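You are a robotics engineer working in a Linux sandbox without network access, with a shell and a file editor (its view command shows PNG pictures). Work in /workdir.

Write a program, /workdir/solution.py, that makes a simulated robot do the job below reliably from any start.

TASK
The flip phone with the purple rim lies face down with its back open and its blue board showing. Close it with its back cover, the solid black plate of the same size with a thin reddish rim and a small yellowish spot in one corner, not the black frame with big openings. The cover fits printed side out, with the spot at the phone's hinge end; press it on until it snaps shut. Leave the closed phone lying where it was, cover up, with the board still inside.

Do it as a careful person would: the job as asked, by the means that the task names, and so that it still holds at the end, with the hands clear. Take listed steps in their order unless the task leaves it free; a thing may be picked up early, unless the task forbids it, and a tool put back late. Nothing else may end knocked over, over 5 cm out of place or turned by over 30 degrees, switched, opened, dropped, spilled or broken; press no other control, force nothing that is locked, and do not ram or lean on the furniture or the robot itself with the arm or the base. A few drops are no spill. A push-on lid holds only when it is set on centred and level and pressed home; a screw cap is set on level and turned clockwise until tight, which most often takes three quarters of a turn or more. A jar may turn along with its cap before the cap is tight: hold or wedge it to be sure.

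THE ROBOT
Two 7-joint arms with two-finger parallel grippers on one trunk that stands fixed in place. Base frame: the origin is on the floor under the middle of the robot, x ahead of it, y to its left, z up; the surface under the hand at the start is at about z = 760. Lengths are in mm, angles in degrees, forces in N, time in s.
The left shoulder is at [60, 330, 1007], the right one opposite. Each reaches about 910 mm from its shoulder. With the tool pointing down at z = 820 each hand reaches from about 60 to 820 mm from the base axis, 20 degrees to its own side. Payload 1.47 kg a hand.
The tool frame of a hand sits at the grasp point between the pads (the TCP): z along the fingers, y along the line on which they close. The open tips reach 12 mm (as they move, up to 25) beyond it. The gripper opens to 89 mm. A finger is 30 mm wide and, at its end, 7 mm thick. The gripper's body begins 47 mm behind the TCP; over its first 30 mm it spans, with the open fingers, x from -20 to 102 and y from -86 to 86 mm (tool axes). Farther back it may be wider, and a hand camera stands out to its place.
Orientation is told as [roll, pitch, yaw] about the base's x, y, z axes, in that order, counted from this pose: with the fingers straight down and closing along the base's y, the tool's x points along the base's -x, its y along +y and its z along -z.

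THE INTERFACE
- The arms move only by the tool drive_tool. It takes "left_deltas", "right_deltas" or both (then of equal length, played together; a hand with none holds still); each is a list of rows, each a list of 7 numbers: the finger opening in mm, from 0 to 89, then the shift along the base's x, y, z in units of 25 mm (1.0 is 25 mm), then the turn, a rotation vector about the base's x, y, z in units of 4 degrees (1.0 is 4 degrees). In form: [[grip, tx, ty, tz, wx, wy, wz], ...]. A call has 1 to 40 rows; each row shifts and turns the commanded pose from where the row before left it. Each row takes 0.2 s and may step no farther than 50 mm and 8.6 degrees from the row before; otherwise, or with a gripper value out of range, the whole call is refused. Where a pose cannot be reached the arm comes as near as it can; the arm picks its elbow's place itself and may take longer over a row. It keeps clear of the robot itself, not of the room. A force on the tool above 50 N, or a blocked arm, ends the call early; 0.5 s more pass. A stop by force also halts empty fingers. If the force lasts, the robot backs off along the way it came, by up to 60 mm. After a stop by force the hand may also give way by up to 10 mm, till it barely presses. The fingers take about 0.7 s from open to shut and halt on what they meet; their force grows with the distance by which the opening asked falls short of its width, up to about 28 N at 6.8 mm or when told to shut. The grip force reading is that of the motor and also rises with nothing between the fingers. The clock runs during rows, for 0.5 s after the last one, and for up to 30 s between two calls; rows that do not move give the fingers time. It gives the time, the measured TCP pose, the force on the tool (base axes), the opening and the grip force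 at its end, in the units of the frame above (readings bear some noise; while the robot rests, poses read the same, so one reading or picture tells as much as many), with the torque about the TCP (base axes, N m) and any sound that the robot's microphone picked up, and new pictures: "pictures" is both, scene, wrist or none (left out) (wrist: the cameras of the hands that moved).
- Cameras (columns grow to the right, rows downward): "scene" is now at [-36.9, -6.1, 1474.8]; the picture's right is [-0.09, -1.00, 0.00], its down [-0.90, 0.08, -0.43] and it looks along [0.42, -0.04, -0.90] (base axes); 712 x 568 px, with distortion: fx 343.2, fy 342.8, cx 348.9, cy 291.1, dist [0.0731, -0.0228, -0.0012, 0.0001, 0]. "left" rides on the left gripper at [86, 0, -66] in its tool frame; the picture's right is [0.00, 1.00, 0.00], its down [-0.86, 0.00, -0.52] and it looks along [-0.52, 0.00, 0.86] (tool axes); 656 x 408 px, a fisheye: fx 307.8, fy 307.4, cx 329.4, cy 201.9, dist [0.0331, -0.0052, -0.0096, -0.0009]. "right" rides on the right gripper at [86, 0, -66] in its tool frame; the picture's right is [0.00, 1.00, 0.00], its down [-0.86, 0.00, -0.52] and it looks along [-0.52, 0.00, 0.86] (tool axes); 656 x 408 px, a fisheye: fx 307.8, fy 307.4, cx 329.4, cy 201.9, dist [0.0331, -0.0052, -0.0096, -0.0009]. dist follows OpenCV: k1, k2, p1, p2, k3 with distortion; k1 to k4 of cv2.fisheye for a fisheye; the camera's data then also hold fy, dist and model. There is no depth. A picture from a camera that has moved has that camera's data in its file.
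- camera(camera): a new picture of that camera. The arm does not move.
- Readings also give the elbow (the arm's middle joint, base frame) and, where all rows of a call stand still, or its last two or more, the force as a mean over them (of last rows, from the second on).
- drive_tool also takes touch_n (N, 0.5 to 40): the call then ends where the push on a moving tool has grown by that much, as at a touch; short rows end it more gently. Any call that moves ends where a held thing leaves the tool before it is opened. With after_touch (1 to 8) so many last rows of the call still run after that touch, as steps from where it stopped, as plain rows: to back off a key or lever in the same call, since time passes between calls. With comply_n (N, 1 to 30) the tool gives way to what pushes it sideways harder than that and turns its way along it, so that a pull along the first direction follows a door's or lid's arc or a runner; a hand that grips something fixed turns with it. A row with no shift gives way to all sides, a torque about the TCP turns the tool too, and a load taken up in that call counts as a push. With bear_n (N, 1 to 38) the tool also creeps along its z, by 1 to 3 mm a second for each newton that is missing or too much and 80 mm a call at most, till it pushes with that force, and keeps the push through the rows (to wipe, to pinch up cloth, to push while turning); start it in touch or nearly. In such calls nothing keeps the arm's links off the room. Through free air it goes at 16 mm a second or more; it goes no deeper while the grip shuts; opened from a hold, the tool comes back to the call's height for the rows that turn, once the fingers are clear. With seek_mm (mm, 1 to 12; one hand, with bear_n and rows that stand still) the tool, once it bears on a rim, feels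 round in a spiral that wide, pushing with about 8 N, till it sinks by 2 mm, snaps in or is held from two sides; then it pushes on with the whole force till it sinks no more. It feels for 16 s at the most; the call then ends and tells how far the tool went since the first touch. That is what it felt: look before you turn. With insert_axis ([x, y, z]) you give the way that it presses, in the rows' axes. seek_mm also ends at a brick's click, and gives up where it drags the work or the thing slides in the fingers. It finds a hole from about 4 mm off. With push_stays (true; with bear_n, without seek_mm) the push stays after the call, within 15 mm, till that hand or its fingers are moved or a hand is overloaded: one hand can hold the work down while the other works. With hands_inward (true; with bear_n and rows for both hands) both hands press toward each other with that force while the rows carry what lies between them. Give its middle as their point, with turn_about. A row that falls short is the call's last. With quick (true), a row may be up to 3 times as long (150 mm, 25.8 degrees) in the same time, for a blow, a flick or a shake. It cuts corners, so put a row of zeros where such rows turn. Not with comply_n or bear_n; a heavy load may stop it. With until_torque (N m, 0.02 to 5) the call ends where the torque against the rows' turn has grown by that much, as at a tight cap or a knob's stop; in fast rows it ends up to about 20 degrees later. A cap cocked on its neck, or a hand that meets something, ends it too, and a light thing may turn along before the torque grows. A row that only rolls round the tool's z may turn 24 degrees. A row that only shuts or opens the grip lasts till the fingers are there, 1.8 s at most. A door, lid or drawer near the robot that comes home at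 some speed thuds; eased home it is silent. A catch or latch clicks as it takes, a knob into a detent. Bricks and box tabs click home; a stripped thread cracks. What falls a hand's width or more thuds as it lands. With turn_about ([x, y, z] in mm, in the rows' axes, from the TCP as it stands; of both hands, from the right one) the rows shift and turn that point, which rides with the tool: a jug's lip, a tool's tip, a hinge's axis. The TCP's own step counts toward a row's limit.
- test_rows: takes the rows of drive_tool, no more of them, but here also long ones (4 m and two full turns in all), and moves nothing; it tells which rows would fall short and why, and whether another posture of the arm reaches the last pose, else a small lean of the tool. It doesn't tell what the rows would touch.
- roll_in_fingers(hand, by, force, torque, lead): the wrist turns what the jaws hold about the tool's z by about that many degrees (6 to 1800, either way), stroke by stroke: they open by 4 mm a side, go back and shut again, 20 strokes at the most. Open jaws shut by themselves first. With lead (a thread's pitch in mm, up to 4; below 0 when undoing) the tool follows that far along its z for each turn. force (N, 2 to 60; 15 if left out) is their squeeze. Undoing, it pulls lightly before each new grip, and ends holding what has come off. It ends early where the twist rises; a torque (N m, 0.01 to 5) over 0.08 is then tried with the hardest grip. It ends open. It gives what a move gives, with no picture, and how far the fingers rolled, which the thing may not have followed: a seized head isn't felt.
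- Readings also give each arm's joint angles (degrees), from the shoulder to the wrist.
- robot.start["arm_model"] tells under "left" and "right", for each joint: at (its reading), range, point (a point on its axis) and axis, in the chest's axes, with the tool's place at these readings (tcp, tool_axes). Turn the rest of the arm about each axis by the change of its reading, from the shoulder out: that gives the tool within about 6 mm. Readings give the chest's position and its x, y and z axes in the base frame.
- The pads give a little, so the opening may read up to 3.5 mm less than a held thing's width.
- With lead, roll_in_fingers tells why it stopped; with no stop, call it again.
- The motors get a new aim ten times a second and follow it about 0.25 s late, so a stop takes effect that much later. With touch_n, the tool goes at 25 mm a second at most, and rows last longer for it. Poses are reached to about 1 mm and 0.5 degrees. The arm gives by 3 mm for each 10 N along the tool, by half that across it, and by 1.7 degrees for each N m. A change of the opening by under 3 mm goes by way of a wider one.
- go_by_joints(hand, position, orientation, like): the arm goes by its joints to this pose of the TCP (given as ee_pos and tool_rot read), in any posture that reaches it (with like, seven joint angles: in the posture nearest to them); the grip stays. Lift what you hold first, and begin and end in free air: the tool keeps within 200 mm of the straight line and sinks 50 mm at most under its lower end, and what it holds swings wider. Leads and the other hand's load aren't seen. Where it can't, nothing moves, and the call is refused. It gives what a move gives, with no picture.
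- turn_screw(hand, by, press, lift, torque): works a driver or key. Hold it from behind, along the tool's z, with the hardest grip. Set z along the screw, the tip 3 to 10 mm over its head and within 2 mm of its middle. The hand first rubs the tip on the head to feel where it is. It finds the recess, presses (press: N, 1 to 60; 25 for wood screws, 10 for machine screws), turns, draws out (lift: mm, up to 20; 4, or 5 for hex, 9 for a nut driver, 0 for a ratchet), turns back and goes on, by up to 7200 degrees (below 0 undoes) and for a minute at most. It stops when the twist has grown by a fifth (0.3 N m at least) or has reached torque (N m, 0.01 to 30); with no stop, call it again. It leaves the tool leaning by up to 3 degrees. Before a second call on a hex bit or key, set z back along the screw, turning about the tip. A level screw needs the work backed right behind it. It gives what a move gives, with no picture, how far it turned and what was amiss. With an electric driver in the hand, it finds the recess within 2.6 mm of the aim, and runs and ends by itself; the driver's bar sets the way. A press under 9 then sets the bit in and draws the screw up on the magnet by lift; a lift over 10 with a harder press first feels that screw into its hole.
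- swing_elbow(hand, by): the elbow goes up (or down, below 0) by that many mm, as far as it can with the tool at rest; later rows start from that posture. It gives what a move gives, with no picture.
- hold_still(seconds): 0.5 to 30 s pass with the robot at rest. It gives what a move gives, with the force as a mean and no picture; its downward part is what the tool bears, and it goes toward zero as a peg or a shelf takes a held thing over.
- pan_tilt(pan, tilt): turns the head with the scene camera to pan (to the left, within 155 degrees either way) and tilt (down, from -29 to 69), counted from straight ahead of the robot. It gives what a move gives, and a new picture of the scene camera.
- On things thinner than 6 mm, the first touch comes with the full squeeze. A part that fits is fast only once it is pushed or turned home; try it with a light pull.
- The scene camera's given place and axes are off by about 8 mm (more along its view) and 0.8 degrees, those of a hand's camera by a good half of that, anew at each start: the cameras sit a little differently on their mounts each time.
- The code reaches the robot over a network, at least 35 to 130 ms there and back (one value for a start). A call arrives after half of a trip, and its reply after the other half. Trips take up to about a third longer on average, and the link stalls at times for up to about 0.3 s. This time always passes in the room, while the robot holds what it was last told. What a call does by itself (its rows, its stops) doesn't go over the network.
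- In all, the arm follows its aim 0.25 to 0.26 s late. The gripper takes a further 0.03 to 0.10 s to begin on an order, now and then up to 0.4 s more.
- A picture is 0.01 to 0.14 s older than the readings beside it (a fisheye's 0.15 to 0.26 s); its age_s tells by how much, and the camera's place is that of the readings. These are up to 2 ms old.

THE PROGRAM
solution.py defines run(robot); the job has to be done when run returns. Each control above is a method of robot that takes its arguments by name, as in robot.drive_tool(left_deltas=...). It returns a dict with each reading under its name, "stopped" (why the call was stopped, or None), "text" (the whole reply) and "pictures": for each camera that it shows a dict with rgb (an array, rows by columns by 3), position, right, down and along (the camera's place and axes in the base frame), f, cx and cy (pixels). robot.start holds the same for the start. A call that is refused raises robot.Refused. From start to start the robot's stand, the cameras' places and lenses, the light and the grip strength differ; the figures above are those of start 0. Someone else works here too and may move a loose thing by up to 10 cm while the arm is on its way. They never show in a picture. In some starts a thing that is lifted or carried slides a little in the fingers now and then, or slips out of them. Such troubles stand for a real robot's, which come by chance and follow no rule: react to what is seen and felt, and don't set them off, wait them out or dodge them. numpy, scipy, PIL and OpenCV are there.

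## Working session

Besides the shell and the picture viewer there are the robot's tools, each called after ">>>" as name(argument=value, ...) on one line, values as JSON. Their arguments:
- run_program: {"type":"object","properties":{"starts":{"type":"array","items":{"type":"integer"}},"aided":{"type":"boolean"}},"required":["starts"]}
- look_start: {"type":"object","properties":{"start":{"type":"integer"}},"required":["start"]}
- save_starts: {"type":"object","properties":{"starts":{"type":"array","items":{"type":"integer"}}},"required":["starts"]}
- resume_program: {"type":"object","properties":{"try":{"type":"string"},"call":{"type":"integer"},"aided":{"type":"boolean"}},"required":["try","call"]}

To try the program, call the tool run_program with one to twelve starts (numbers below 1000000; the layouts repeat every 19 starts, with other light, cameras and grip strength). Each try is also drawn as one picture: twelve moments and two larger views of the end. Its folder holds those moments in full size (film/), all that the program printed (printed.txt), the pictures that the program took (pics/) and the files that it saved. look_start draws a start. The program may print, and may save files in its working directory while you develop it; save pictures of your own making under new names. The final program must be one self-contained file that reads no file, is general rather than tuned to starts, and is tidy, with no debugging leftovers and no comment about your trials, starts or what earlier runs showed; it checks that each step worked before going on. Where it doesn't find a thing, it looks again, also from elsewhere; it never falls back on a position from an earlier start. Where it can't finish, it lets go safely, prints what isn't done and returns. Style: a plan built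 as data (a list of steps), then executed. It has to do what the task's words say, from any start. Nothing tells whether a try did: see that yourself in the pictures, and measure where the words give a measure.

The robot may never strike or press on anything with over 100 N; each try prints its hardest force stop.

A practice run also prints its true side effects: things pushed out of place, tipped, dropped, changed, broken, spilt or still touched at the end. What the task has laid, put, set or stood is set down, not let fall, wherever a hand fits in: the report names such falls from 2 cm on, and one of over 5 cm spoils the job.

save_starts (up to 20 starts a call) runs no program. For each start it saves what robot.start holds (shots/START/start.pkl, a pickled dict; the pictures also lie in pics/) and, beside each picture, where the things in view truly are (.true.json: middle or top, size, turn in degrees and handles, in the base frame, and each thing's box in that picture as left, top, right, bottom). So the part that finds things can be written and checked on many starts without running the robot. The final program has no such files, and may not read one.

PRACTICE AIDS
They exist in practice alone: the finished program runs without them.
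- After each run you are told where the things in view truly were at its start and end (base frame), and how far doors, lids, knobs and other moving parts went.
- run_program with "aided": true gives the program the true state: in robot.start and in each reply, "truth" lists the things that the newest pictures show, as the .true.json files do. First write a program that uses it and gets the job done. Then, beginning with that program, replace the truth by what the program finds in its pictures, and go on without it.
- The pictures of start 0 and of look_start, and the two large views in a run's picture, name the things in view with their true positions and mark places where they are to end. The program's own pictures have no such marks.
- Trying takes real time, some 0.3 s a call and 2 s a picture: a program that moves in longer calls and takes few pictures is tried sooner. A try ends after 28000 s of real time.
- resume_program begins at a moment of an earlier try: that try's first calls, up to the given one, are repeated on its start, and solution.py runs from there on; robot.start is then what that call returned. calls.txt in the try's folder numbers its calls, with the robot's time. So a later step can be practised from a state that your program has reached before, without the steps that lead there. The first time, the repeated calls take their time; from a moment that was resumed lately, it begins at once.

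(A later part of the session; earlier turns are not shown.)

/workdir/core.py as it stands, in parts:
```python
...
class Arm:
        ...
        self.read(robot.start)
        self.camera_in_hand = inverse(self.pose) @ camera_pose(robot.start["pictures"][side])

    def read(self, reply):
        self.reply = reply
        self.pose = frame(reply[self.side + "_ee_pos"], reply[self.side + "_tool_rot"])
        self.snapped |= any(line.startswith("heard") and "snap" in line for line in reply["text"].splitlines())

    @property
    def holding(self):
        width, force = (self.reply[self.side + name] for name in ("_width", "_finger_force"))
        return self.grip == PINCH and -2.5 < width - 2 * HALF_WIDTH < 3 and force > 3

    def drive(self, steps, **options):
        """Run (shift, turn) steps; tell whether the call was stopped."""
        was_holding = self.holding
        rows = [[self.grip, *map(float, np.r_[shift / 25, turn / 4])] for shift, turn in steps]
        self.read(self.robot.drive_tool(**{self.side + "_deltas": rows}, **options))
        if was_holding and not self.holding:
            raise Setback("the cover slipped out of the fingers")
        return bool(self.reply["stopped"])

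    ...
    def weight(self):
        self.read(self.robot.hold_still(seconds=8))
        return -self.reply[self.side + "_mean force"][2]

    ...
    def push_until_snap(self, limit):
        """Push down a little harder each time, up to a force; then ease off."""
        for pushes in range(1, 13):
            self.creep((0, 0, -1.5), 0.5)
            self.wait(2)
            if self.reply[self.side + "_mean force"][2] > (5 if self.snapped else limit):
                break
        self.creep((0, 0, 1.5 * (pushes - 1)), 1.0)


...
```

>>> run_program(starts=[1,3,5,8,10,12], aided=true)

```text
start 1: the program crashed; ended at 77 s after 45 calls; force stops 0; side effects: back cover is still touched; picture: runs/019_start1/film.png
truly, at the start (base frame, mm): flip phone middle [380.0, 50.0, 773.0], turned 90.0 degrees; phone main board middle [380.0, 50.0, 774.0], turned 90.0 degrees; flip phone lid middle [380.0, 50.0, 763.0], turned to -0.0 degrees (shut 0.0, open 160.0); parts tray middle [535.0, 150.0, 768.0], turned 90.0 degrees; alcohol spray trigger middle [540.0, 320.0, 940.0], turned to -0.0 degrees (shut 0.0, open 20.0); dead battery tin middle [535.0, 268.0, 777.0], turned 90.0 degrees; phone back cover middle [380.0, -130.0, 761.0], turned 90.0 degrees; alcohol spray middle [540.0, 350.0, 872.0], turned 90.0 degrees; plastic jar middle [678.0, -38.0, 801.0], turned 86.0 degrees; glue tube middle [725.0, 73.0, 782.0], turned 58.0 degrees; folded bubble wrap middle [706.0, 164.0, 768.0], turned 73.0 degrees; radio board middle [708.0, 49.0, 761.0], turned 98.0 degrees; bright round cell middle [759.0, 114.0, 785.0], turned 70.0 degrees; inverter carton middle [630.0, -379.0, 796.0], turned 105.0 degrees; card reader case lid middle [758.0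, 125.0, 775.0], turned 117.0 degrees; card reader middle [758.0, 125.0, 765.0], turned 117.0 degrees
truly, at the end (base frame, mm): flip phone middle [380.0, 50.0, 773.0], turned 90.0 degrees; phone back cover middle [380.0, 50.0, 780.0], turned 90.0 degrees; phone main board middle [380.0, 50.0, 774.0], turned 90.0 degrees; flip phone lid middle [380.0, 50.0, 763.0], turned to -0.0 degrees (shut 0.0, open 160.0); parts tray middle [535.0, 150.0, 768.0], turned 90.0 degrees; dead battery tin middle [535.0, 268.0, 777.0], turned 90.0 degrees; alcohol spray trigger middle [540.0, 320.0, 940.0], turned to -0.0 degrees (shut 0.0, open 20.0); plastic jar middle [678.0, -38.0, 801.0], turned 86.0 degrees; radio board middle [708.0, 49.0, 761.0], turned 98.0 degrees; alcohol spray middle [540.0, 350.0, 872.0], turned 90.0 degrees; glue tube middle [725.0, 73.0, 782.0], turned 58.0 degrees; folded bubble wrap middle [706.0, 164.0, 768.0], turned 73.0 degrees; loudspeaker middle [701.0, -104.0, 773.0], turned 90.0 degrees; bright round cell middle [759.0, 114.0, 785.0], turned 70.0 degrees; card reader case lid middle [758.0, 125.0, 775.0], turned 117.0 degrees; card reader middle [758.0, 125.0, 765.0], turned 117.0 degrees
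truly, parts that move: flip phone lid turns from 0 (shut) to 160 (open) degrees: -0 at the start, -0 to 0.1 on the way, -0 at the end; alcohol spray trigger turns from 0 (shut) to 20 (open) degrees: -0 at the start, -0 to -0 on the way, -0 at the end; battery spring pins slides from 0 (shut) to 3 (open) mm: -0 at the start, -0 to -0 on the way, -0 at the end; display spring pins slides from 0 (shut) to 1 (open) mm: -0 at the start, -0 to -0 on the way, -0 at the end
Traceback (most recent call last):
  File "solution.py", line 796, in run
    _run(robot)
    ~~~~^^^^^^^
  File "solution.py", line 739, in run
    done = all(attempt(robot, name, action, job) for name, action, needed in PLAN if needed(job))
  File "solution.py", line 739, in <genexpr>
    done = all(attempt(robot, name, action, job) for name, action, needed in PLAN if needed(job))
               ~~~~~~~^^^^^^^^^^^^^^^^^^^^^^^^^^
  File "solution.py", line 778, in attempt
    ok=_att(robot,name,action,job);r=job.arm.reply
  File "solution.py", line 729, in attempt
    action(job)
    ~~~~~~^^^^^
  File "solution.py", line 670, in press
    self.arm.push_until_snap(12)
    ~~~~~~~~~~~~~~~~~~~~~~~~^^^^
  File "solution.py", line 786, in _p
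    log('      push from',ps(self.pose));_push(self,limit);log('      push to',ps(self.pose),self.reply['right_mean force'],self.snapped)
                                                                                             ~~~~~~~~~~^^^^^^^^^^^^^^^^^^^^
KeyError: 'right_mean force'

start 3: the program crashed; ended at 76 s after 42 calls; force stops 0; side effects: back cover is still touched; picture: runs/019_start3/film.png
truly, at the start (base frame, mm): flip phone middle [430.0, 100.0, 773.0], turned 90.0 degrees; alcohol spray trigger middle [590.0, 370.0, 940.0], turned to -0.0 degrees (shut 0.0, open 20.0); phone main board middle [430.0, 100.0, 774.0], turned 90.0 degrees; flip phone lid middle [430.0, 100.0, 763.0], turned to -0.0 degrees (shut 0.0, open 160.0); parts tray middle [585.0, 200.0, 768.0], turned 90.0 degrees; phone back cover middle [430.0, -80.0, 761.0], turned 90.0 degrees; dead battery tin middle [585.0, 318.0, 777.0], turned 90.0 degrees; alcohol spray middle [590.0, 400.0, 872.0], turned 90.0 degrees; inverter carton middle [680.0, -329.0, 796.0], turned 105.0 degrees; plastic jar middle [728.0, 12.0, 801.0], turned 86.0 degrees; folded bubble wrap middle [756.0, 214.0, 768.0], turned 73.0 degrees; screen guard pack middle [721.0, -272.0, 763.0], turned 100.0 degrees; glue tube middle [775.0, 123.0, 782.0], turned 58.0 degrees; navy round cell middle [757.0, -177.0, 769.0], turned 92.0 degrees; radio board middle [758.0, 99.0, 761.0], turned 98.0 degrees; loudspeaker middle [751.0, -54.0, 773.0], turned 90.0 degrees
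truly, at the end (base frame, mm): flip phone middle [430.0, 101.0, 773.0], turned 90.0 degrees; phone back cover middle [430.0, 101.0, 780.0], turned 90.0 degrees; phone main board middle [430.0, 101.0, 774.0], turned 90.0 degrees; flip phone lid middle [430.0, 101.0, 763.0], turned to -0.0 degrees (shut 0.0, open 160.0); parts tray middle [585.0, 200.0, 768.0], turned 90.0 degrees; dead battery tin middle [585.0, 318.0, 777.0], turned 90.0 degrees; plastic jar middle [728.0, 12.0, 801.0], turned 86.0 degrees; alcohol spray trigger middle [590.0, 370.0, 940.0], turned to -0.0 degrees (shut 0.0, open 20.0); radio board middle [758.0, 99.0, 761.0], turned 98.0 degrees; glue tube middle [775.0, 123.0, 782.0], turned 58.0 degrees; folded bubble wrap middle [756.0, 214.0, 768.0], turned 73.0 degrees; alcohol spray middle [590.0, 400.0, 872.0], turned 90.0 degrees; bright round cell middle [809.0, 164.0, 785.0], turned 70.0 degrees; card reader case lid middle [808.0, 175.0, 775.0], turned 117.0 degrees; card reader middle [808.0, 175.0, 765.0], turned 117.0 degrees; card reader case middle [808.0, 175.0, 767.0], turned 117.0 degrees
truly, parts that move: alcohol spray trigger turns from 0 (shut) to 20 (open) degrees: -0 at the start, -0 to -0 on the way, -0 at the end; flip phone lid turns from 0 (shut) to 160 (open) degrees: -0 at the start, -0 to -0 on the way, -0 at the end; battery spring pins slides from 0 (shut) to 3 (open) mm: -0 at the start, -0 to -0 on the way, -0 at the end; display spring pins slides from 0 (shut) to 1 (open) mm: -0 at the start, -0 to -0 on the way, -0 at the end
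Traceback (most recent call last):
  File "solution.py", line 796, in run
    _run(robot)
    ~~~~^^^^^^^
  File "solution.py", line 739, in run
    done = all(attempt(robot, name, action, job) for name, action, needed in PLAN if needed(job))
  File "solution.py", line 739, in <genexpr>
    done = all(attempt(robot, name, action, job) for name, action, needed in PLAN if needed(job))
               ~~~~~~~^^^^^^^^^^^^^^^^^^^^^^^^^^
  File "solution.py", line 778, in attempt
    ok=_att(robot,name,action,job);r=job.arm.reply
  File "solution.py", line 729, in attempt
    action(job)
    ~~~~~~^^^^^
  File "solution.py", line 670, in press
    self.arm.push_until_snap(12)
    ~~~~~~~~~~~~~~~~~~~~~~~~^^^^
  File "solution.py", line 786, in _p
    log('      push from',ps(self.pose));_push(self,limit);log('      push to',ps(self.pose),self.reply['right_mean force'],self.snapped)
                                                                                             ~~~~~~~~~~^^^^^^^^^^^^^^^^^^^^
KeyError: 'right_mean force'

start 5: the program crashed; ended at 148 s after 88 calls; force stops 0; side effects: back cover is still touched; picture: runs/019_start5/film.png
truly, at the start (base frame, mm): flip phone middle [380.0, 100.0, 773.0], turned 90.0 degrees; alcohol spray trigger middle [540.0, 370.0, 940.0], turned to -0.0 degrees (shut 0.0, open 20.0); navy round cell middle [707.0, -177.0, 769.0], turned 92.0 degrees; inverter carton middle [630.0, -329.0, 796.0], turned 105.0 degrees; screen guard pack middle [671.0, -272.0, 763.0], turned 100.0 degrees; parts tray middle [535.0, 200.0, 768.0], turned 90.0 degrees; tissue wisp middle [732.0, -153.0, 771.0]; alcohol spray middle [540.0, 400.0, 872.0], turned 90.0 degrees; tissue shred middle [744.0, -207.0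, 771.0]; dead battery tin middle [535.0, 318.0, 777.0], turned 90.0 degrees; keypad phone middle [752.0, -201.0, 765.0], turned -6.0 degrees; small display frame middle [719.0, -110.0, 761.0], turned 102.0 degrees; earphone cable offcut middle [746.0, -283.0, 764.0]; flux tin lid middle [802.0, -164.0, 782.0], turned 90.0 degrees; card reader board middle [750.0, -110.0, 761.0], turned 86.0 degrees; wide cable plug middle [751.0, -294.0, 764.0], turned 78.0 degrees
truly, at the end (base frame, mm): flip phone middle [380.0, 100.0, 773.0], turned 90.0 degrees; phone back cover middle [380.0, 100.0, 780.0], turned 90.0 degrees; battery spring pins middle [369.0, 92.0, 775.0], slid to -0.0 (shut 0.0, open 3.0); phone main board middle [379.0, 100.0, 774.0], turned 90.0 degrees; flip phone lid middle [380.0, 100.0, 763.0], turned to -0.0 degrees (shut 0.0, open 160.0); display spring pins middle [338.0, 100.0, 771.0], slid to -0.0 (shut 0.0, open 1.0); parts tray middle [535.0, 200.0, 768.0], turned 90.0 degrees; alcohol spray trigger middle [540.0, 370.0, 940.0], turned to -0.0 degrees (shut 0.0, open 20.0); dead battery tin middle [535.0, 318.0, 777.0], turned 90.0 degrees; plastic jar middle [678.0, 12.0, 801.0], turned 86.0 degrees; radio board middle [708.0, 99.0, 761.0], turned 98.0 degrees; alcohol spray middle [540.0, 400.0, 872.0], turned 90.0 degrees; glue tube middle [725.0, 123.0, 782.0], turned 58.0 degrees; folded bubble wrap middle [706.0, 214.0, 768.0], turned 73.0 degrees; loudspeaker middle [701.0, -54.0, 773.0], turned 90.0 degrees; bright round cell middle [759.0, 164.0, 785.0], turned 70.0 degrees
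truly, parts that move: alcohol spray trigger turns from 0 (shut) to 20 (open) degrees: -0 at the start, -0 to -0 on the way, -0 at the end; fine tweezers leg turns from 0 (shut) to 3 (open) degrees: -0 at the start, -0 to -0 on the way, -0 at the end; battery spring pins slides from 0 (shut) to 3 (open) mm: -0 at the start, -0 to -0 on the way, -0 at the end; display spring pins slides from 0 (shut) to 1 (open) mm: -0 at the start, -0 to -0 on the way, -0 at the end; flip phone lid turns from 0 (shut) to 160 (open) degrees: -0 at the start, -0 to 0.1 on the way, -0 at the end
Could not carry the cover to the phone: the cover slipped out of the fingers.
Could not carry the cover to the phone: the cover slipped out of the fingers.
Traceback (most recent call last):
  File "solution.py", line 796, in run
    _run(robot)
    ~~~~^^^^^^^
  File "solution.py", line 739, in run
    done = all(attempt(robot, name, action, job) for name, action, needed in PLAN if needed(job))
  File "solution.py", line 739, in <genexpr>
    done = all(attempt(robot, name, action, job) for name, action, needed in PLAN if needed(job))
               ~~~~~~~^^^^^^^^^^^^^^^^^^^^^^^^^^
  File "solution.py", line 778, in attempt
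    ok=_att(robot,name,action,job);r=job.arm.reply
  File "solution.py", line 729, in attempt
    action(job)
    ~~~~~~^^^^^
  File "solution.py", line 670, in press
    self.arm.push_until_snap(12)
    ~~~~~~~~~~~~~~~~~~~~~~~~^^^^
  File "solution.py", line 786, in _p
    log('      push from',ps(self.pose));_push(self,limit);log('      push to',ps(self.pose),self.reply['right_mean force'],self.snapped)
                                                                                             ~~~~~~~~~~^^^^^^^^^^^^^^^^^^^^
KeyError: 'right_mean force'

start 8: the program crashed; ended at 80 s after 46 calls; force stops 0; side effects: back cover is still touched; picture: runs/019_start8/film.png
truly, at the start (base frame, mm): flip phone middle [380.0, 100.0, 773.0], turned 90.0 degrees; alcohol spray trigger middle [540.0, 370.0, 940.0], turned to -0.0 degrees (shut 0.0, open 20.0); alcohol spray middle [540.0, 400.0, 872.0], turned 90.0 degrees; dead battery tin middle [535.0, 318.0, 777.0], turned 90.0 degrees; phone back cover middle [380.0, -80.0, 761.0], turned 90.0 degrees; parts tray middle [535.0, 200.0, 768.0], turned 90.0 degrees; flux brush middle [685.0, 430.0, 765.0], turned 94.0 degrees; folded bubble wrap middle [706.0, 214.0, 768.0], turned 73.0 degrees; toothbrush middle [730.0, 410.0, 768.0], turned 98.0 degrees; inverter carton middle [630.0, -329.0, 796.0], turned 105.0 degrees; bright round cell middle [759.0, 164.0, 785.0], turned 70.0 degrees; battery spring pins middle [370.0, 92.0, 775.0], slid to -0.0 (shut 0.0, open 3.0); card reader case lid middle [758.0, 175.0, 775.0], turned 117.0 degrees; glue tube middle [725.0, 123.0, 782.0], turned 58.0 degrees; phone main board middle [380.0, 100.0, 774.0], turned 90.0 degrees; card reader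 middle [758.0, 175.0, 765.0], turned 117.0 degrees
truly, at the end (base frame, mm): flip phone middle [379.0, 100.0, 773.0], turned 90.0 degrees; phone back cover middle [379.0, 100.0, 780.0], turned 90.0 degrees; battery spring pins middle [369.0, 92.0, 775.0], slid to -0.0 (shut 0.0, open 3.0); phone main board middle [379.0, 100.0, 774.0], turned 90.0 degrees; flip phone lid middle [379.0, 100.0, 763.0], turned to -0.0 degrees (shut 0.0, open 160.0); display spring pins middle [337.0, 100.0, 771.0], slid to -0.0 (shut 0.0, open 1.0); parts tray middle [535.0, 200.0, 768.0], turned 90.0 degrees; alcohol spray trigger middle [540.0, 370.0, 940.0], turned to -0.0 degrees (shut 0.0, open 20.0); dead battery tin middle [535.0, 318.0, 777.0], turned 90.0 degrees; plastic jar middle [678.0, 12.0, 801.0], turned 86.0 degrees; radio board middle [708.0, 99.0, 761.0], turned 98.0 degrees; alcohol spray middle [540.0, 400.0, 872.0], turned 90.0 degrees; glue tube middle [725.0, 123.0, 782.0], turned 58.0 degrees; folded bubble wrap middle [706.0, 214.0, 768.0], turned 73.0 degrees; loudspeaker middle [701.0, -54.0, 773.0], turned 90.0 degrees; bright round cell middle [759.0, 164.0, 785.0], turned 70.0 degrees
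truly, parts that move: alcohol spray trigger turns from 0 (shut) to 20 (open) degrees: -0 at the start, -0 to -0 on the way, -0 at the end; battery spring pins slides from 0 (shut) to 3 (open) mm: -0 at the start, -0 to -0 on the way, -0 at the end; flip phone lid turns from 0 (shut) to 160 (open) degrees: -0 at the start, -0 to 0.1 on the way, -0 at the end; display spring pins slides from 0 (shut) to 1 (open) mm: -0 at the start, -0 to -0 on the way, -0 at the end
Traceback (most recent call last):
  File "solution.py", line 796, in run
    _run(robot)
    ~~~~^^^^^^^
  File "solution.py", line 739, in run
    done = all(attempt(robot, name, action, job) for name, action, needed in PLAN if needed(job))
  File "solution.py", line 739, in <genexpr>
    done = all(attempt(robot, name, action, job) for name, action, needed in PLAN if needed(job))
               ~~~~~~~^^^^^^^^^^^^^^^^^^^^^^^^^^
  File "solution.py", line 778, in attempt
    ok=_att(robot,name,action,job);r=job.arm.reply
  File "solution.py", line 729, in attempt
    action(job)
    ~~~~~~^^^^^
  File "solution.py", line 670, in press
    self.arm.push_until_snap(12)
    ~~~~~~~~~~~~~~~~~~~~~~~~^^^^
  File "solution.py", line 786, in _p
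    log('      push from',ps(self.pose));_push(self,limit);log('      push to',ps(self.pose),self.reply['right_mean force'],self.snapped)
                                                                                             ~~~~~~~~~~^^^^^^^^^^^^^^^^^^^^
KeyError: 'right_mean force'

start 10: the program crashed; ended at 105 s after 61 calls; force stops 0; side effects: back cover is still touched; picture: runs/019_start10/film.png
truly, at the start (base frame, mm): flip phone middle [380.0, 50.0, 773.0], turned 90.0 degrees; alcohol spray trigger middle [540.0, 320.0, 940.0], turned to -0.0 degrees (shut 0.0, open 20.0); phone main board middle [380.0, 50.0, 774.0], turned 90.0 degrees; parts tray middle [535.0, 150.0, 768.0], turned 90.0 degrees; flip phone lid middle [380.0, 50.0, 763.0], turned to -0.0 degrees (shut 0.0, open 160.0); dead battery tin middle [535.0, 268.0, 777.0], turned 90.0 degrees; alcohol spray middle [540.0, 350.0, 872.0], turned 90.0 degrees; phone back cover middle [380.0, -130.0, 761.0], turned 90.0 degrees; plastic jar middle [678.0, -38.0, 801.0], turned 86.0 degrees; folded bubble wrap middle [706.0, 164.0, 768.0], turned 73.0 degrees; glue tube middle [725.0, 73.0, 782.0], turned 58.0 degrees; inverter carton middle [630.0, -379.0, 796.0], turned 105.0 degrees; radio board middle [708.0, 49.0, 761.0], turned 98.0 degrees; bright round cell middle [759.0, 114.0, 785.0], turned 70.0 degrees; card reader case lid middle [758.0, 125.0, 775.0], turned 117.0 degrees; card reader middle [758.0, 125.0, 765.0], turned 117.0 degrees
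truly, at the end (base frame, mm): flip phone middle [379.0, 50.0, 773.0], turned 90.0 degrees; phone back cover middle [379.0, 50.0, 780.0], turned 90.0 degrees; phone main board middle [379.0, 50.0, 774.0], turned 90.0 degrees; flip phone lid middle [379.0, 50.0, 763.0], turned to -0.0 degrees (shut 0.0, open 160.0); parts tray middle [535.0, 150.0, 768.0], turned 90.0 degrees; dead battery tin middle [535.0, 268.0, 777.0], turned 90.0 degrees; alcohol spray trigger middle [540.0, 320.0, 940.0], turned to -0.0 degrees (shut 0.0, open 20.0); plastic jar middle [678.0, -38.0, 801.0], turned 86.0 degrees; radio board middle [708.0, 49.0, 761.0], turned 98.0 degrees; alcohol spray middle [540.0, 350.0, 872.0], turned 90.0 degrees; glue tube middle [725.0, 73.0, 782.0], turned 58.0 degrees; folded bubble wrap middle [706.0, 164.0, 768.0], turned 73.0 degrees; loudspeaker middle [701.0, -104.0, 773.0], turned 90.0 degrees; bright round cell middle [759.0, 114.0, 785.0], turned 70.0 degrees; card reader case lid middle [758.0, 125.0, 775.0], turned 117.0 degrees; card reader middle [758.0, 125.0, 765.0], turned 117.0 degrees
truly, parts that move: alcohol spray trigger turns from 0 (shut) to 20 (open) degrees: -0 at the start, -0 to -0 on the way, -0 at the end; flip phone lid turns from 0 (shut) to 160 (open) degrees: -0 at the start, -0 to 0.2 on the way, -0 at the end; battery spring pins slides from 0 (shut) to 3 (open) mm: -0 at the start, -0 to -0 on the way, -0 at the end; display spring pins slides from 0 (shut) to 1 (open) mm: -0 at the start, -0 to -0 on the way, -0 at the end
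Could not carry the cover to the phone: the cover slipped out of the fingers.
Traceback (most recent call last):
  File "solution.py", line 796, in run
    _run(robot)
    ~~~~^^^^^^^
  File "solution.py", line 739, in run
    done = all(attempt(robot, name, action, job) for name, action, needed in PLAN if needed(job))
  File "solution.py", line 739, in <genexpr>
    done = all(attempt(robot, name, action, job) for name, action, needed in PLAN if needed(job))
               ~~~~~~~^^^^^^^^^^^^^^^^^^^^^^^^^^
  File "solution.py", line 778, in attempt
    ok=_att(robot,name,action,job);r=job.arm.reply
  File "solution.py", line 729, in attempt
    action(job)
    ~~~~~~^^^^^
  File "solution.py", line 670, in press
    self.arm.push_until_snap(12)
    ~~~~~~~~~~~~~~~~~~~~~~~~^^^^
  File "solution.py", line 786, in _p
    log('      push from',ps(self.pose));_push(self,limit);log('      push to',ps(self.pose),self.reply['right_mean force'],self.snapped)
                                                                                             ~~~~~~~~~~^^^^^^^^^^^^^^^^^^^^
KeyError: 'right_mean force'

start 12: the program crashed; ended at 71 s after 41 calls; force stops 0; side effects: back cover is still touched; picture: runs/019_start12/film.png
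truly, at the start (base frame, mm): flip phone middle [430.0, 100.0, 773.0], turned 90.0 degrees; alcohol spray middle [590.0, 400.0, 872.0], turned 90.0 degrees; parts tray middle [585.0, 200.0, 768.0], turned 90.0 degrees; dead battery tin middle [585.0, 318.0, 777.0], turned 90.0 degrees; phone main board middle [430.0, 100.0, 774.0], turned 90.0 degrees; battery spring pins middle [420.0, 92.0, 775.0], slid to -0.0 (shut 0.0, open 3.0); flip phone lid middle [430.0, 100.0, 763.0], turned to -0.0 degrees (shut 0.0, open 160.0); display spring pins middle [388.0, 100.0, 771.0], slid to -0.0 (shut 0.0, open 1.0); phone back cover middle [430.0, -80.0, 761.0], turned 90.0 degrees; folded bubble wrap middle [756.0, 214.0, 768.0], turned 73.0 degrees; glue tube middle [775.0, 123.0, 782.0], turned 58.0 degrees; plastic jar middle [728.0, 12.0, 801.0], turned 86.0 degrees; radio board middle [758.0, 99.0, 761.0], turned 98.0 degrees; flux brush middle [735.0, 430.0, 765.0], turned 94.0 degrees; bright round cell middle [809.0, 164.0, 785.0], turned 70.0 degrees; card reader case lid middle [808.0, 175.0, 775.0], turned 117.0 degrees
truly, at the end (base frame, mm): flip phone middle [430.0, 100.0, 773.0], turned 90.0 degrees; phone back cover middle [430.0, 100.0, 780.0], turned 90.0 degrees; battery spring pins middle [420.0, 92.0, 775.0], slid to -0.0 (shut 0.0, open 3.0); phone main board middle [430.0, 100.0, 774.0], turned 90.0 degrees; flip phone lid middle [430.0, 100.0, 763.0], turned to -0.0 degrees (shut 0.0, open 160.0); display spring pins middle [388.0, 100.0, 771.0], slid to -0.0 (shut 0.0, open 1.0); parts tray middle [585.0, 200.0, 768.0], turned 90.0 degrees; dead battery tin middle [585.0, 318.0, 777.0], turned 90.0 degrees; alcohol spray trigger middle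 [590.0, 370.0, 940.0], turned to -0.0 degrees (shut 0.0, open 20.0); plastic jar middle [728.0, 12.0, 801.0], turned 86.0 degrees; radio board middle [758.0, 99.0, 761.0], turned 98.0 degrees; glue tube middle [775.0, 123.0, 782.0], turned 58.0 degrees; folded bubble wrap middle [756.0, 214.0, 768.0], turned 73.0 degrees; alcohol spray middle [590.0, 400.0, 872.0], turned 90.0 degrees; loudspeaker middle [751.0, -54.0, 773.0], turned 90.0 degrees; bright round cell middle [809.0, 164.0, 785.0], turned 70.0 degrees
truly, parts that move: battery spring pins slides from 0 (shut) to 3 (open) mm: -0 at the start, -0 to -0 on the way, -0 at the end; flip phone lid turns from 0 (shut) to 160 (open) degrees: -0 at the start, -0 to 0.1 on the way, -0 at the end; display spring pins slides from 0 (shut) to 1 (open) mm: -0 at the start, -0 to -0 on the way, -0 at the end; alcohol spray trigger turns from 0 (shut) to 20 (open) degrees: -0 at the start, -0 to -0 on the way, -0 at the end
Traceback (most recent call last):
  File "solution.py", line 796, in run
    _run(robot)
    ~~~~^^^^^^^
  File "solution.py", line 739, in run
    done = all(attempt(robot, name, action, job) for name, action, needed in PLAN if needed(job))
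  File "solution.py", line 739, in <genexpr>
    done = all(attempt(robot, name, action, job) for name, action, needed in PLAN if needed(job))
               ~~~~~~~^^^^^^^^^^^^^^^^^^^^^^^^^^
  File "solution.py", line 778, in attempt
    ok=_att(robot,name,action,job);r=job.arm.reply
  File "solution.py", line 729, in attempt
    action(job)
    ~~~~~~^^^^^
  File "solution.py", line 670, in press
    self.arm.push_until_snap(12)
    ~~~~~~~~~~~~~~~~~~~~~~~~^^^^
  File "solution.py", line 786, in _p
    log('      push from',ps(self.pose));_push(self,limit);log('      push to',ps(self.pose),self.reply['right_mean force'],self.snapped)
                                                                                             ~~~~~~~~~~^^^^^^^^^^^^^^^^^^^^
KeyError: 'right_mean force'
```

```bash
cd /workdir && python - <<'E'
s=open('core.py').read()
s=s.replace('''    def drive(self, steps, **options):''','''    @property
    def push(self):
        """The upward force on the hand, as a mean if the last call gave one."""
        return self.reply.get(self.side + "_mean force", self.reply[self.side + "_contact_force"])[2]

    def drive(self, steps, **options):''')
s=s.replace('''        return -self.reply[self.side + "_mean force"][2]''','''        return -self.push''')
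s=s.replace('''            if self.reply[self.side + "_mean force"][2] > (5 if self.snapped else limit):''','''            if self.push > (5 if self.snapped else limit):''')
open('core.py','w').write(s)
h=open('hook.py').read()
h=h.replace("self.reply['right_mean force'],self.snapped","self.push,self.snapped")
open('hook.py','w').write(h)
E
grep -n "mean force" core.py; cat drops.py; cat core.py hook.py drops.py > solution.py; python -c "import ast;ast.parse(open('solution.py').read())"
```

```text
352:        return self.reply.get(self.side + "_mean force", self.reply[self.side + "_contact_force"])[2]
# release the cover at awkward places instead of pressing it on
QUIET=True
SETS={435:[(-56,1,0),(6,0,0),(-85,2,1),(-104,0,0),(-67,-2,-2),(0,0,0)],
      442:['phone',(-54,0,0),'slide',(-30,0,0),'offset'],
      439:['cover',(-1,0.5,0)]}
_S=[]
def prelude(robot):
    _S.extend(SETS[round(robot.start['right_ee_pos'][0])]);globals()['ROUNDS']=3*len(_S)+3
def _drop(job):
    if _S and _S[0]=='offset':
        _S.pop(0);log('=== OFFSET');job.bring_cover(raised(job.seat,HOVER_GAP)@frame((4,0,0)),20)
    if not _S: return Job.press(job)
    x,y,h=_S.pop(0);log('=== DROP',x,y,h)
    if abs(x)>2: job.bring_cover(raised(job.seat,CARRY_GAP),40)
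    job.bring_cover(raised(job.seat,CARRY_GAP if abs(x)>2 else 4)@frame((x,y,0),(0,0,h)))
    job.arm.set_grip(AROUND);job.arm.photo();raise Setback('dropped on purpose')
_drop.__name__='press'
def _carry(job):
    if _S and _S[0]=='phone': _S.pop(0);log('=== PHONE');job.phone=frame((30,-45,0))@job.phone@frame(rpy=(0,0,10))
    if _S and _S[0]=='slide': _S.pop(0);log('=== SLIDE');job.in_hand=job.in_hand@frame((9,0,1),(0,4,0))
    Job.carry(job)
_carry.__name__='carry'
def _reach(job):
    if _S and _S[0]=='cover': _S.pop(0);log('=== COVER');job.cover=frame((30,-45,0))@job.cover
    Job.reach_for_cover(job)
_reach.__name__='reach_for_cover'
PLAN=[(n,{Job.press:_drop,Job.carry:_carry,Job.reach_for_cover:_reach}.get(a,a),c) for n,a,c in PLAN]
```

>>> run_program(starts=[2,0,7], aided=true)

```text
start 2: the program ran to its end; ended at 359 s after 221 calls; force stops 0; side effects: none; picture: runs/020_start2/film.png
truly, at the start (base frame, mm): flip phone middle [380.0, 100.0, 773.0], turned 90.0 degrees; alcohol spray trigger middle [540.0, 370.0, 940.0], turned to -0.0 degrees (shut 0.0, open 20.0); parts tray middle [535.0, 200.0, 768.0], turned 90.0 degrees; dead battery tin middle [535.0, 318.0, 777.0], turned 90.0 degrees; phone main board middle [380.0, 100.0, 774.0], turned 90.0 degrees; battery spring pins middle [370.0, 92.0, 775.0], slid to -0.0 (shut 0.0, open 3.0); alcohol spray middle [540.0, 400.0, 872.0], turned 90.0 degrees; flip phone lid middle [380.0, 100.0, 763.0], turned to -0.0 degrees (shut 0.0, open 160.0); folded bubble wrap middle [706.0, 214.0, 768.0], turned 73.0 degrees; plastic jar middle [678.0, 12.0, 801.0], turned 86.0 degrees; glue tube middle [725.0, 123.0, 782.0], turned 58.0 degrees; display spring pins middle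 [338.0, 100.0, 771.0], slid to -0.0 (shut 0.0, open 1.0); radio board middle [708.0, 99.0, 761.0], turned 98.0 degrees; bright round cell middle [759.0, 164.0, 785.0], turned 70.0 degrees; phone back cover middle [380.0, -80.0, 761.0], turned 90.0 degrees; card reader case lid middle [758.0, 175.0, 775.0], turned 117.0 degrees
truly, at the end (base frame, mm): flip phone middle [379.0, 99.0, 773.0], turned 91.0 degrees; phone back cover middle [379.0, 99.0, 780.0], turned 91.0 degrees; battery spring pins middle [369.0, 91.0, 775.0], slid to -0.0 (shut 0.0, open 3.0); phone main board middle [379.0, 99.0, 774.0], turned 91.0 degrees; display spring pins middle [337.0, 98.0, 771.0], slid to -0.0 (shut 0.0, open 1.0); flip phone lid middle [379.0, 99.0, 763.0], turned to -0.0 degrees (shut 0.0, open 160.0); parts tray middle [535.0, 200.0, 768.0], turned 90.0 degrees; alcohol spray trigger middle [540.0, 370.0, 940.0], turned to -0.0 degrees (shut 0.0, open 20.0); dead battery tin middle [535.0, 318.0, 777.0], turned 90.0 degrees; alcohol spray middle [540.0, 400.0, 872.0], turned 90.0 degrees; plastic jar middle [678.0, 12.0, 801.0], turned 86.0 degrees; radio board middle [708.0, 99.0, 761.0], turned 98.0 degrees; glue tube middle [725.0, 123.0, 782.0], turned 58.0 degrees; folded bubble wrap middle [706.0, 214.0, 768.0], turned 73.0 degrees; loudspeaker middle [701.0, -54.0, 773.0], turned 90.0 degrees; bright round cell middle [759.0, 164.0, 785.0], turned 70.0 degrees
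truly, parts that move: alcohol spray trigger turns from 0 (shut) to 20 (open) degrees: -0 at the start, -0 to -0 on the way, -0 at the end; battery spring pins slides from 0 (shut) to 3 (open) mm: -0 at the start, -0 to -0 on the way, -0 at the end; flip phone lid turns from 0 (shut) to 160 (open) degrees: -0 at the start, -0 to -0 on the way, -0 at the end; display spring pins slides from 0 (shut) to 1 (open) mm: -0 at the start, -0 to -0 on the way, -0 at the end
The phone is shut.

start 0: the program ran to its end; ended at 302 s after 184 calls; force stops 0; side effects: none; picture: runs/020_start0/film.png
truly, at the start (base frame, mm): flip phone middle [430.0, 100.0, 773.0], turned 90.0 degrees; alcohol spray trigger middle [590.0, 369.0, 940.0], turned to -0.0 degrees (shut 0.0, open 20.0); phone back cover middle [430.0, -80.0, 761.0], turned 90.0 degrees; parts tray middle [585.0, 200.0, 768.0], turned 90.0 degrees; alcohol spray middle [590.0, 400.0, 872.0], turned 90.0 degrees; phone main board middle [430.0, 100.0, 774.0], turned 90.0 degrees; dead battery tin middle [585.0, 318.0, 777.0], turned 90.0 degrees; flip phone lid middle [430.0, 100.0, 763.0], turned to -0.0 degrees (shut 0.0, open 160.0); folded bubble wrap middle [756.0, 214.0, 768.0], turned 73.0 degrees; inverter carton middle [680.0, -329.0, 796.0], turned 105.0 degrees; plastic jar middle [728.0, 12.0, 801.0], turned 86.0 degrees; glue tube middle [776.0, 123.0, 782.0], turned 58.0 degrees; radio board middle [758.0, 99.0, 761.0], turned 98.0 degrees; screen guard pack middle [721.0, -272.0, 763.0], turned 100.0 degrees; navy round cell middle [757.0, -177.0, 769.0], turned 92.0 degrees; loudspeaker middle [751.0, -54.0, 773.0], turned 90.0 degrees
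truly, at the end (base frame, mm): flip phone middle [428.0, 103.0, 773.0], turned 93.0 degrees; phone back cover middle [428.0, 103.0, 780.0], turned 93.0 degrees; phone main board middle [428.0, 103.0, 774.0], turned 93.0 degrees; flip phone lid middle [428.0, 103.0, 763.0], turned to -0.0 degrees (shut 0.0, open 160.0); parts tray middle [585.0, 200.0, 768.0], turned 90.0 degrees; alcohol spray trigger middle [590.0, 369.0, 940.0], turned to -0.0 degrees (shut 0.0, open 20.0); dead battery tin middle [585.0, 318.0, 777.0], turned 90.0 degrees; plastic jar middle [728.0, 12.0, 801.0], turned 86.0 degrees; alcohol spray middle [590.0, 400.0, 872.0], turned 90.0 degrees; radio board middle [758.0, 99.0, 761.0], turned 98.0 degrees; glue tube middle [776.0, 123.0, 782.0], turned 58.0 degrees; folded bubble wrap middle [756.0, 214.0, 768.0], turned 73.0 degrees; loudspeaker middle [751.0, -54.0, 773.0], turned 90.0 degrees; bright round cell middle [809.0, 164.0, 785.0], turned 70.0 degrees; card reader case lid middle [808.0, 175.0, 775.0], turned 117.0 degrees; card reader middle [808.0, 175.0, 765.0], turned 117.0 degrees
truly, parts that move: alcohol spray trigger turns from 0 (shut) to 20 (open) degrees: -0 at the start, -0 to -0 on the way, -0 at the end; flip phone lid turns from 0 (shut) to 160 (open) degrees: -0 at the start, -0 to -0 on the way, -0 at the end; battery spring pins slides from 0 (shut) to 3 (open) mm: -0 at the start, -0 to -0 on the way, -0 at the end; display spring pins slides from 0 (shut) to 1 (open) mm: -0 at the start, -0 to -0 on the way, -0 at the end
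The phone is shut.

start 7: the program ran to its end; ended at 322 s after 180 calls; force stops 0; side effects: none; picture: runs/020_start7/film.png
truly, at the start (base frame, mm): flip phone middle [380.0, 50.0, 773.0], turned 90.0 degrees; alcohol spray trigger middle [540.0, 320.0, 940.0], turned to -0.0 degrees (shut 0.0, open 20.0); parts tray middle [535.0, 150.0, 768.0], turned 90.0 degrees; phone main board middle [380.0, 50.0, 774.0], turned 90.0 degrees; battery spring pins middle [370.0, 42.0, 775.0], slid to -0.0 (shut 0.0, open 3.0); flip phone lid middle [380.0, 50.0, 763.0], turned to -0.0 degrees (shut 0.0, open 160.0); display spring pins middle [338.0, 50.0, 771.0], slid to -0.0 (shut 0.0, open 1.0); dead battery tin middle [535.0, 268.0, 777.0], turned 90.0 degrees; alcohol spray middle [540.0, 350.0, 872.0], turned 90.0 degrees; phone back cover middle [380.0, -130.0, 761.0], turned 90.0 degrees; inverter carton middle [630.0, -379.0, 796.0], turned 105.0 degrees; screen guard pack middle [671.0, -322.0, 763.0], turned 100.0 degrees; folded bubble wrap middle [706.0, 164.0, 768.0], turned 73.0 degrees; navy round cell middle [707.0, -227.0, 769.0], turned 92.0 degrees; plastic jar middle [678.0, -38.0, 801.0], turned 86.0 degrees; glue tube middle [725.0, 73.0, 782.0], turned 58.0 degrees
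truly, at the end (base frame, mm): flip phone middle [378.0, 47.0, 773.0], turned 90.0 degrees; phone back cover middle [378.0, 47.0, 780.0], turned 90.0 degrees; phone main board middle [378.0, 47.0, 774.0], turned 90.0 degrees; flip phone lid middle [378.0, 47.0, 763.0], turned to -0.0 degrees (shut 0.0, open 160.0); parts tray middle [535.0, 150.0, 768.0], turned 90.0 degrees; alcohol spray trigger middle [540.0, 320.0, 940.0], turned to -0.0 degrees (shut 0.0, open 20.0); dead battery tin middle [535.0, 268.0, 777.0], turned 90.0 degrees; alcohol spray middle [540.0, 350.0, 872.0], turned 90.0 degrees; plastic jar middle [678.0, -38.0, 801.0], turned 86.0 degrees; radio board middle [708.0, 49.0, 761.0], turned 98.0 degrees; glue tube middle [725.0, 73.0, 782.0], turned 58.0 degrees; folded bubble wrap middle [706.0, 164.0, 768.0], turned 73.0 degrees; loudspeaker middle [701.0, -104.0, 773.0], turned 90.0 degrees; bright round cell middle [759.0, 114.0, 785.0], turned 70.0 degrees; card reader case lid middle [758.0, 125.0, 775.0], turned 117.0 degrees; card reader middle [758.0, 125.0, 765.0], turned 117.0 degrees
truly, parts that move: alcohol spray trigger turns from 0 (shut) to 20 (open) degrees: -0 at the start, -0 to -0 on the way, -0 at the end; battery spring pins slides from 0 (shut) to 3 (open) mm: -0 at the start, -0 to -0 on the way, -0 at the end; flip phone lid turns from 0 (shut) to 160 (open) degrees: -0 at the start, -0 to -0 on the way, -0 at the end; display spring pins slides from 0 (shut) to 1 (open) mm: -0 at the start, -0 to -0 on the way, -0 at the end
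The phone is shut.
```

```bash
cd /workdir && for s in 2 0 7; do echo "#### $s"; grep -E "PRINT|===|thumb|heard" runs/020_start$s/log.txt | grep -v "on purpose" | cut -c1-150; done; cp core.py core_v3.py; cp core.py solution.py; grep -c truth solution.py
```

```text
#### 2
=== DROP -56 1 0
=== DROP 6 0 0
=== DROP -85 2 1
=== DROP -104 0 0
=== DROP -67 -2 -2
=== DROP 0 0 0
      ! (383.3 99.7 809.9 h-178.30 t25.7) stopped in row 10 (right hand): the force on the tool changed by as much as was asked; the commanded pose no
thumb True t 351.6 cov (378.8 98.9 781.1 h1.78 t0.8) ph (379.7 99.3 777.9 h1.21 t0.0) hand [383.4  99.  809.5] w 0.0 22.2 tip 1.0 inpl True J [ 34  22
PRINT The phone is shut.
#### 0
=== PHONE
PRINT Could not carry the cover to the phone: the phone is not where it was seen.
=== DROP -54 0 0
=== SLIDE
=== DROP -30 0 0
=== OFFSET
PRINT Could not check that the phone is shut: the cover does not sit squarely on the phone.
      ! (429.7 104.7 806.9 h-178.20 t24.7) stopped in row 9 (right hand): the force on the tool changed by as much as was asked; the commanded pose no
PRINT The phone is shut.
#### 7
=== COVER
PRINT Could not reach for the cover: the cover is not where it was seen.
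PRINT Could not line the cover up: the cover slipped out of the fingers.
PRINT Could not line the cover up: the cover slipped out of the fingers.
=== DROP -1 0.5 0
thumb True t 243.0 cov (378.1 49.0 781.5 h0.77 t0.3) ph (379.0 48.1 778.2 h0.78 t0.0) hand [382.2  49.5 809. ] w 0.0 22.4 tip 1.0 inpl True J [ 30  16
PRINT Could not check that the phone is shut: the cover does not sit squarely on the phone.
      ! (380.4 47.2 806.0 h-178.10 t25.3)  ['heard: snap'] [1.5, -0.7, 3.8]
PRINT The phone is shut.
0
```

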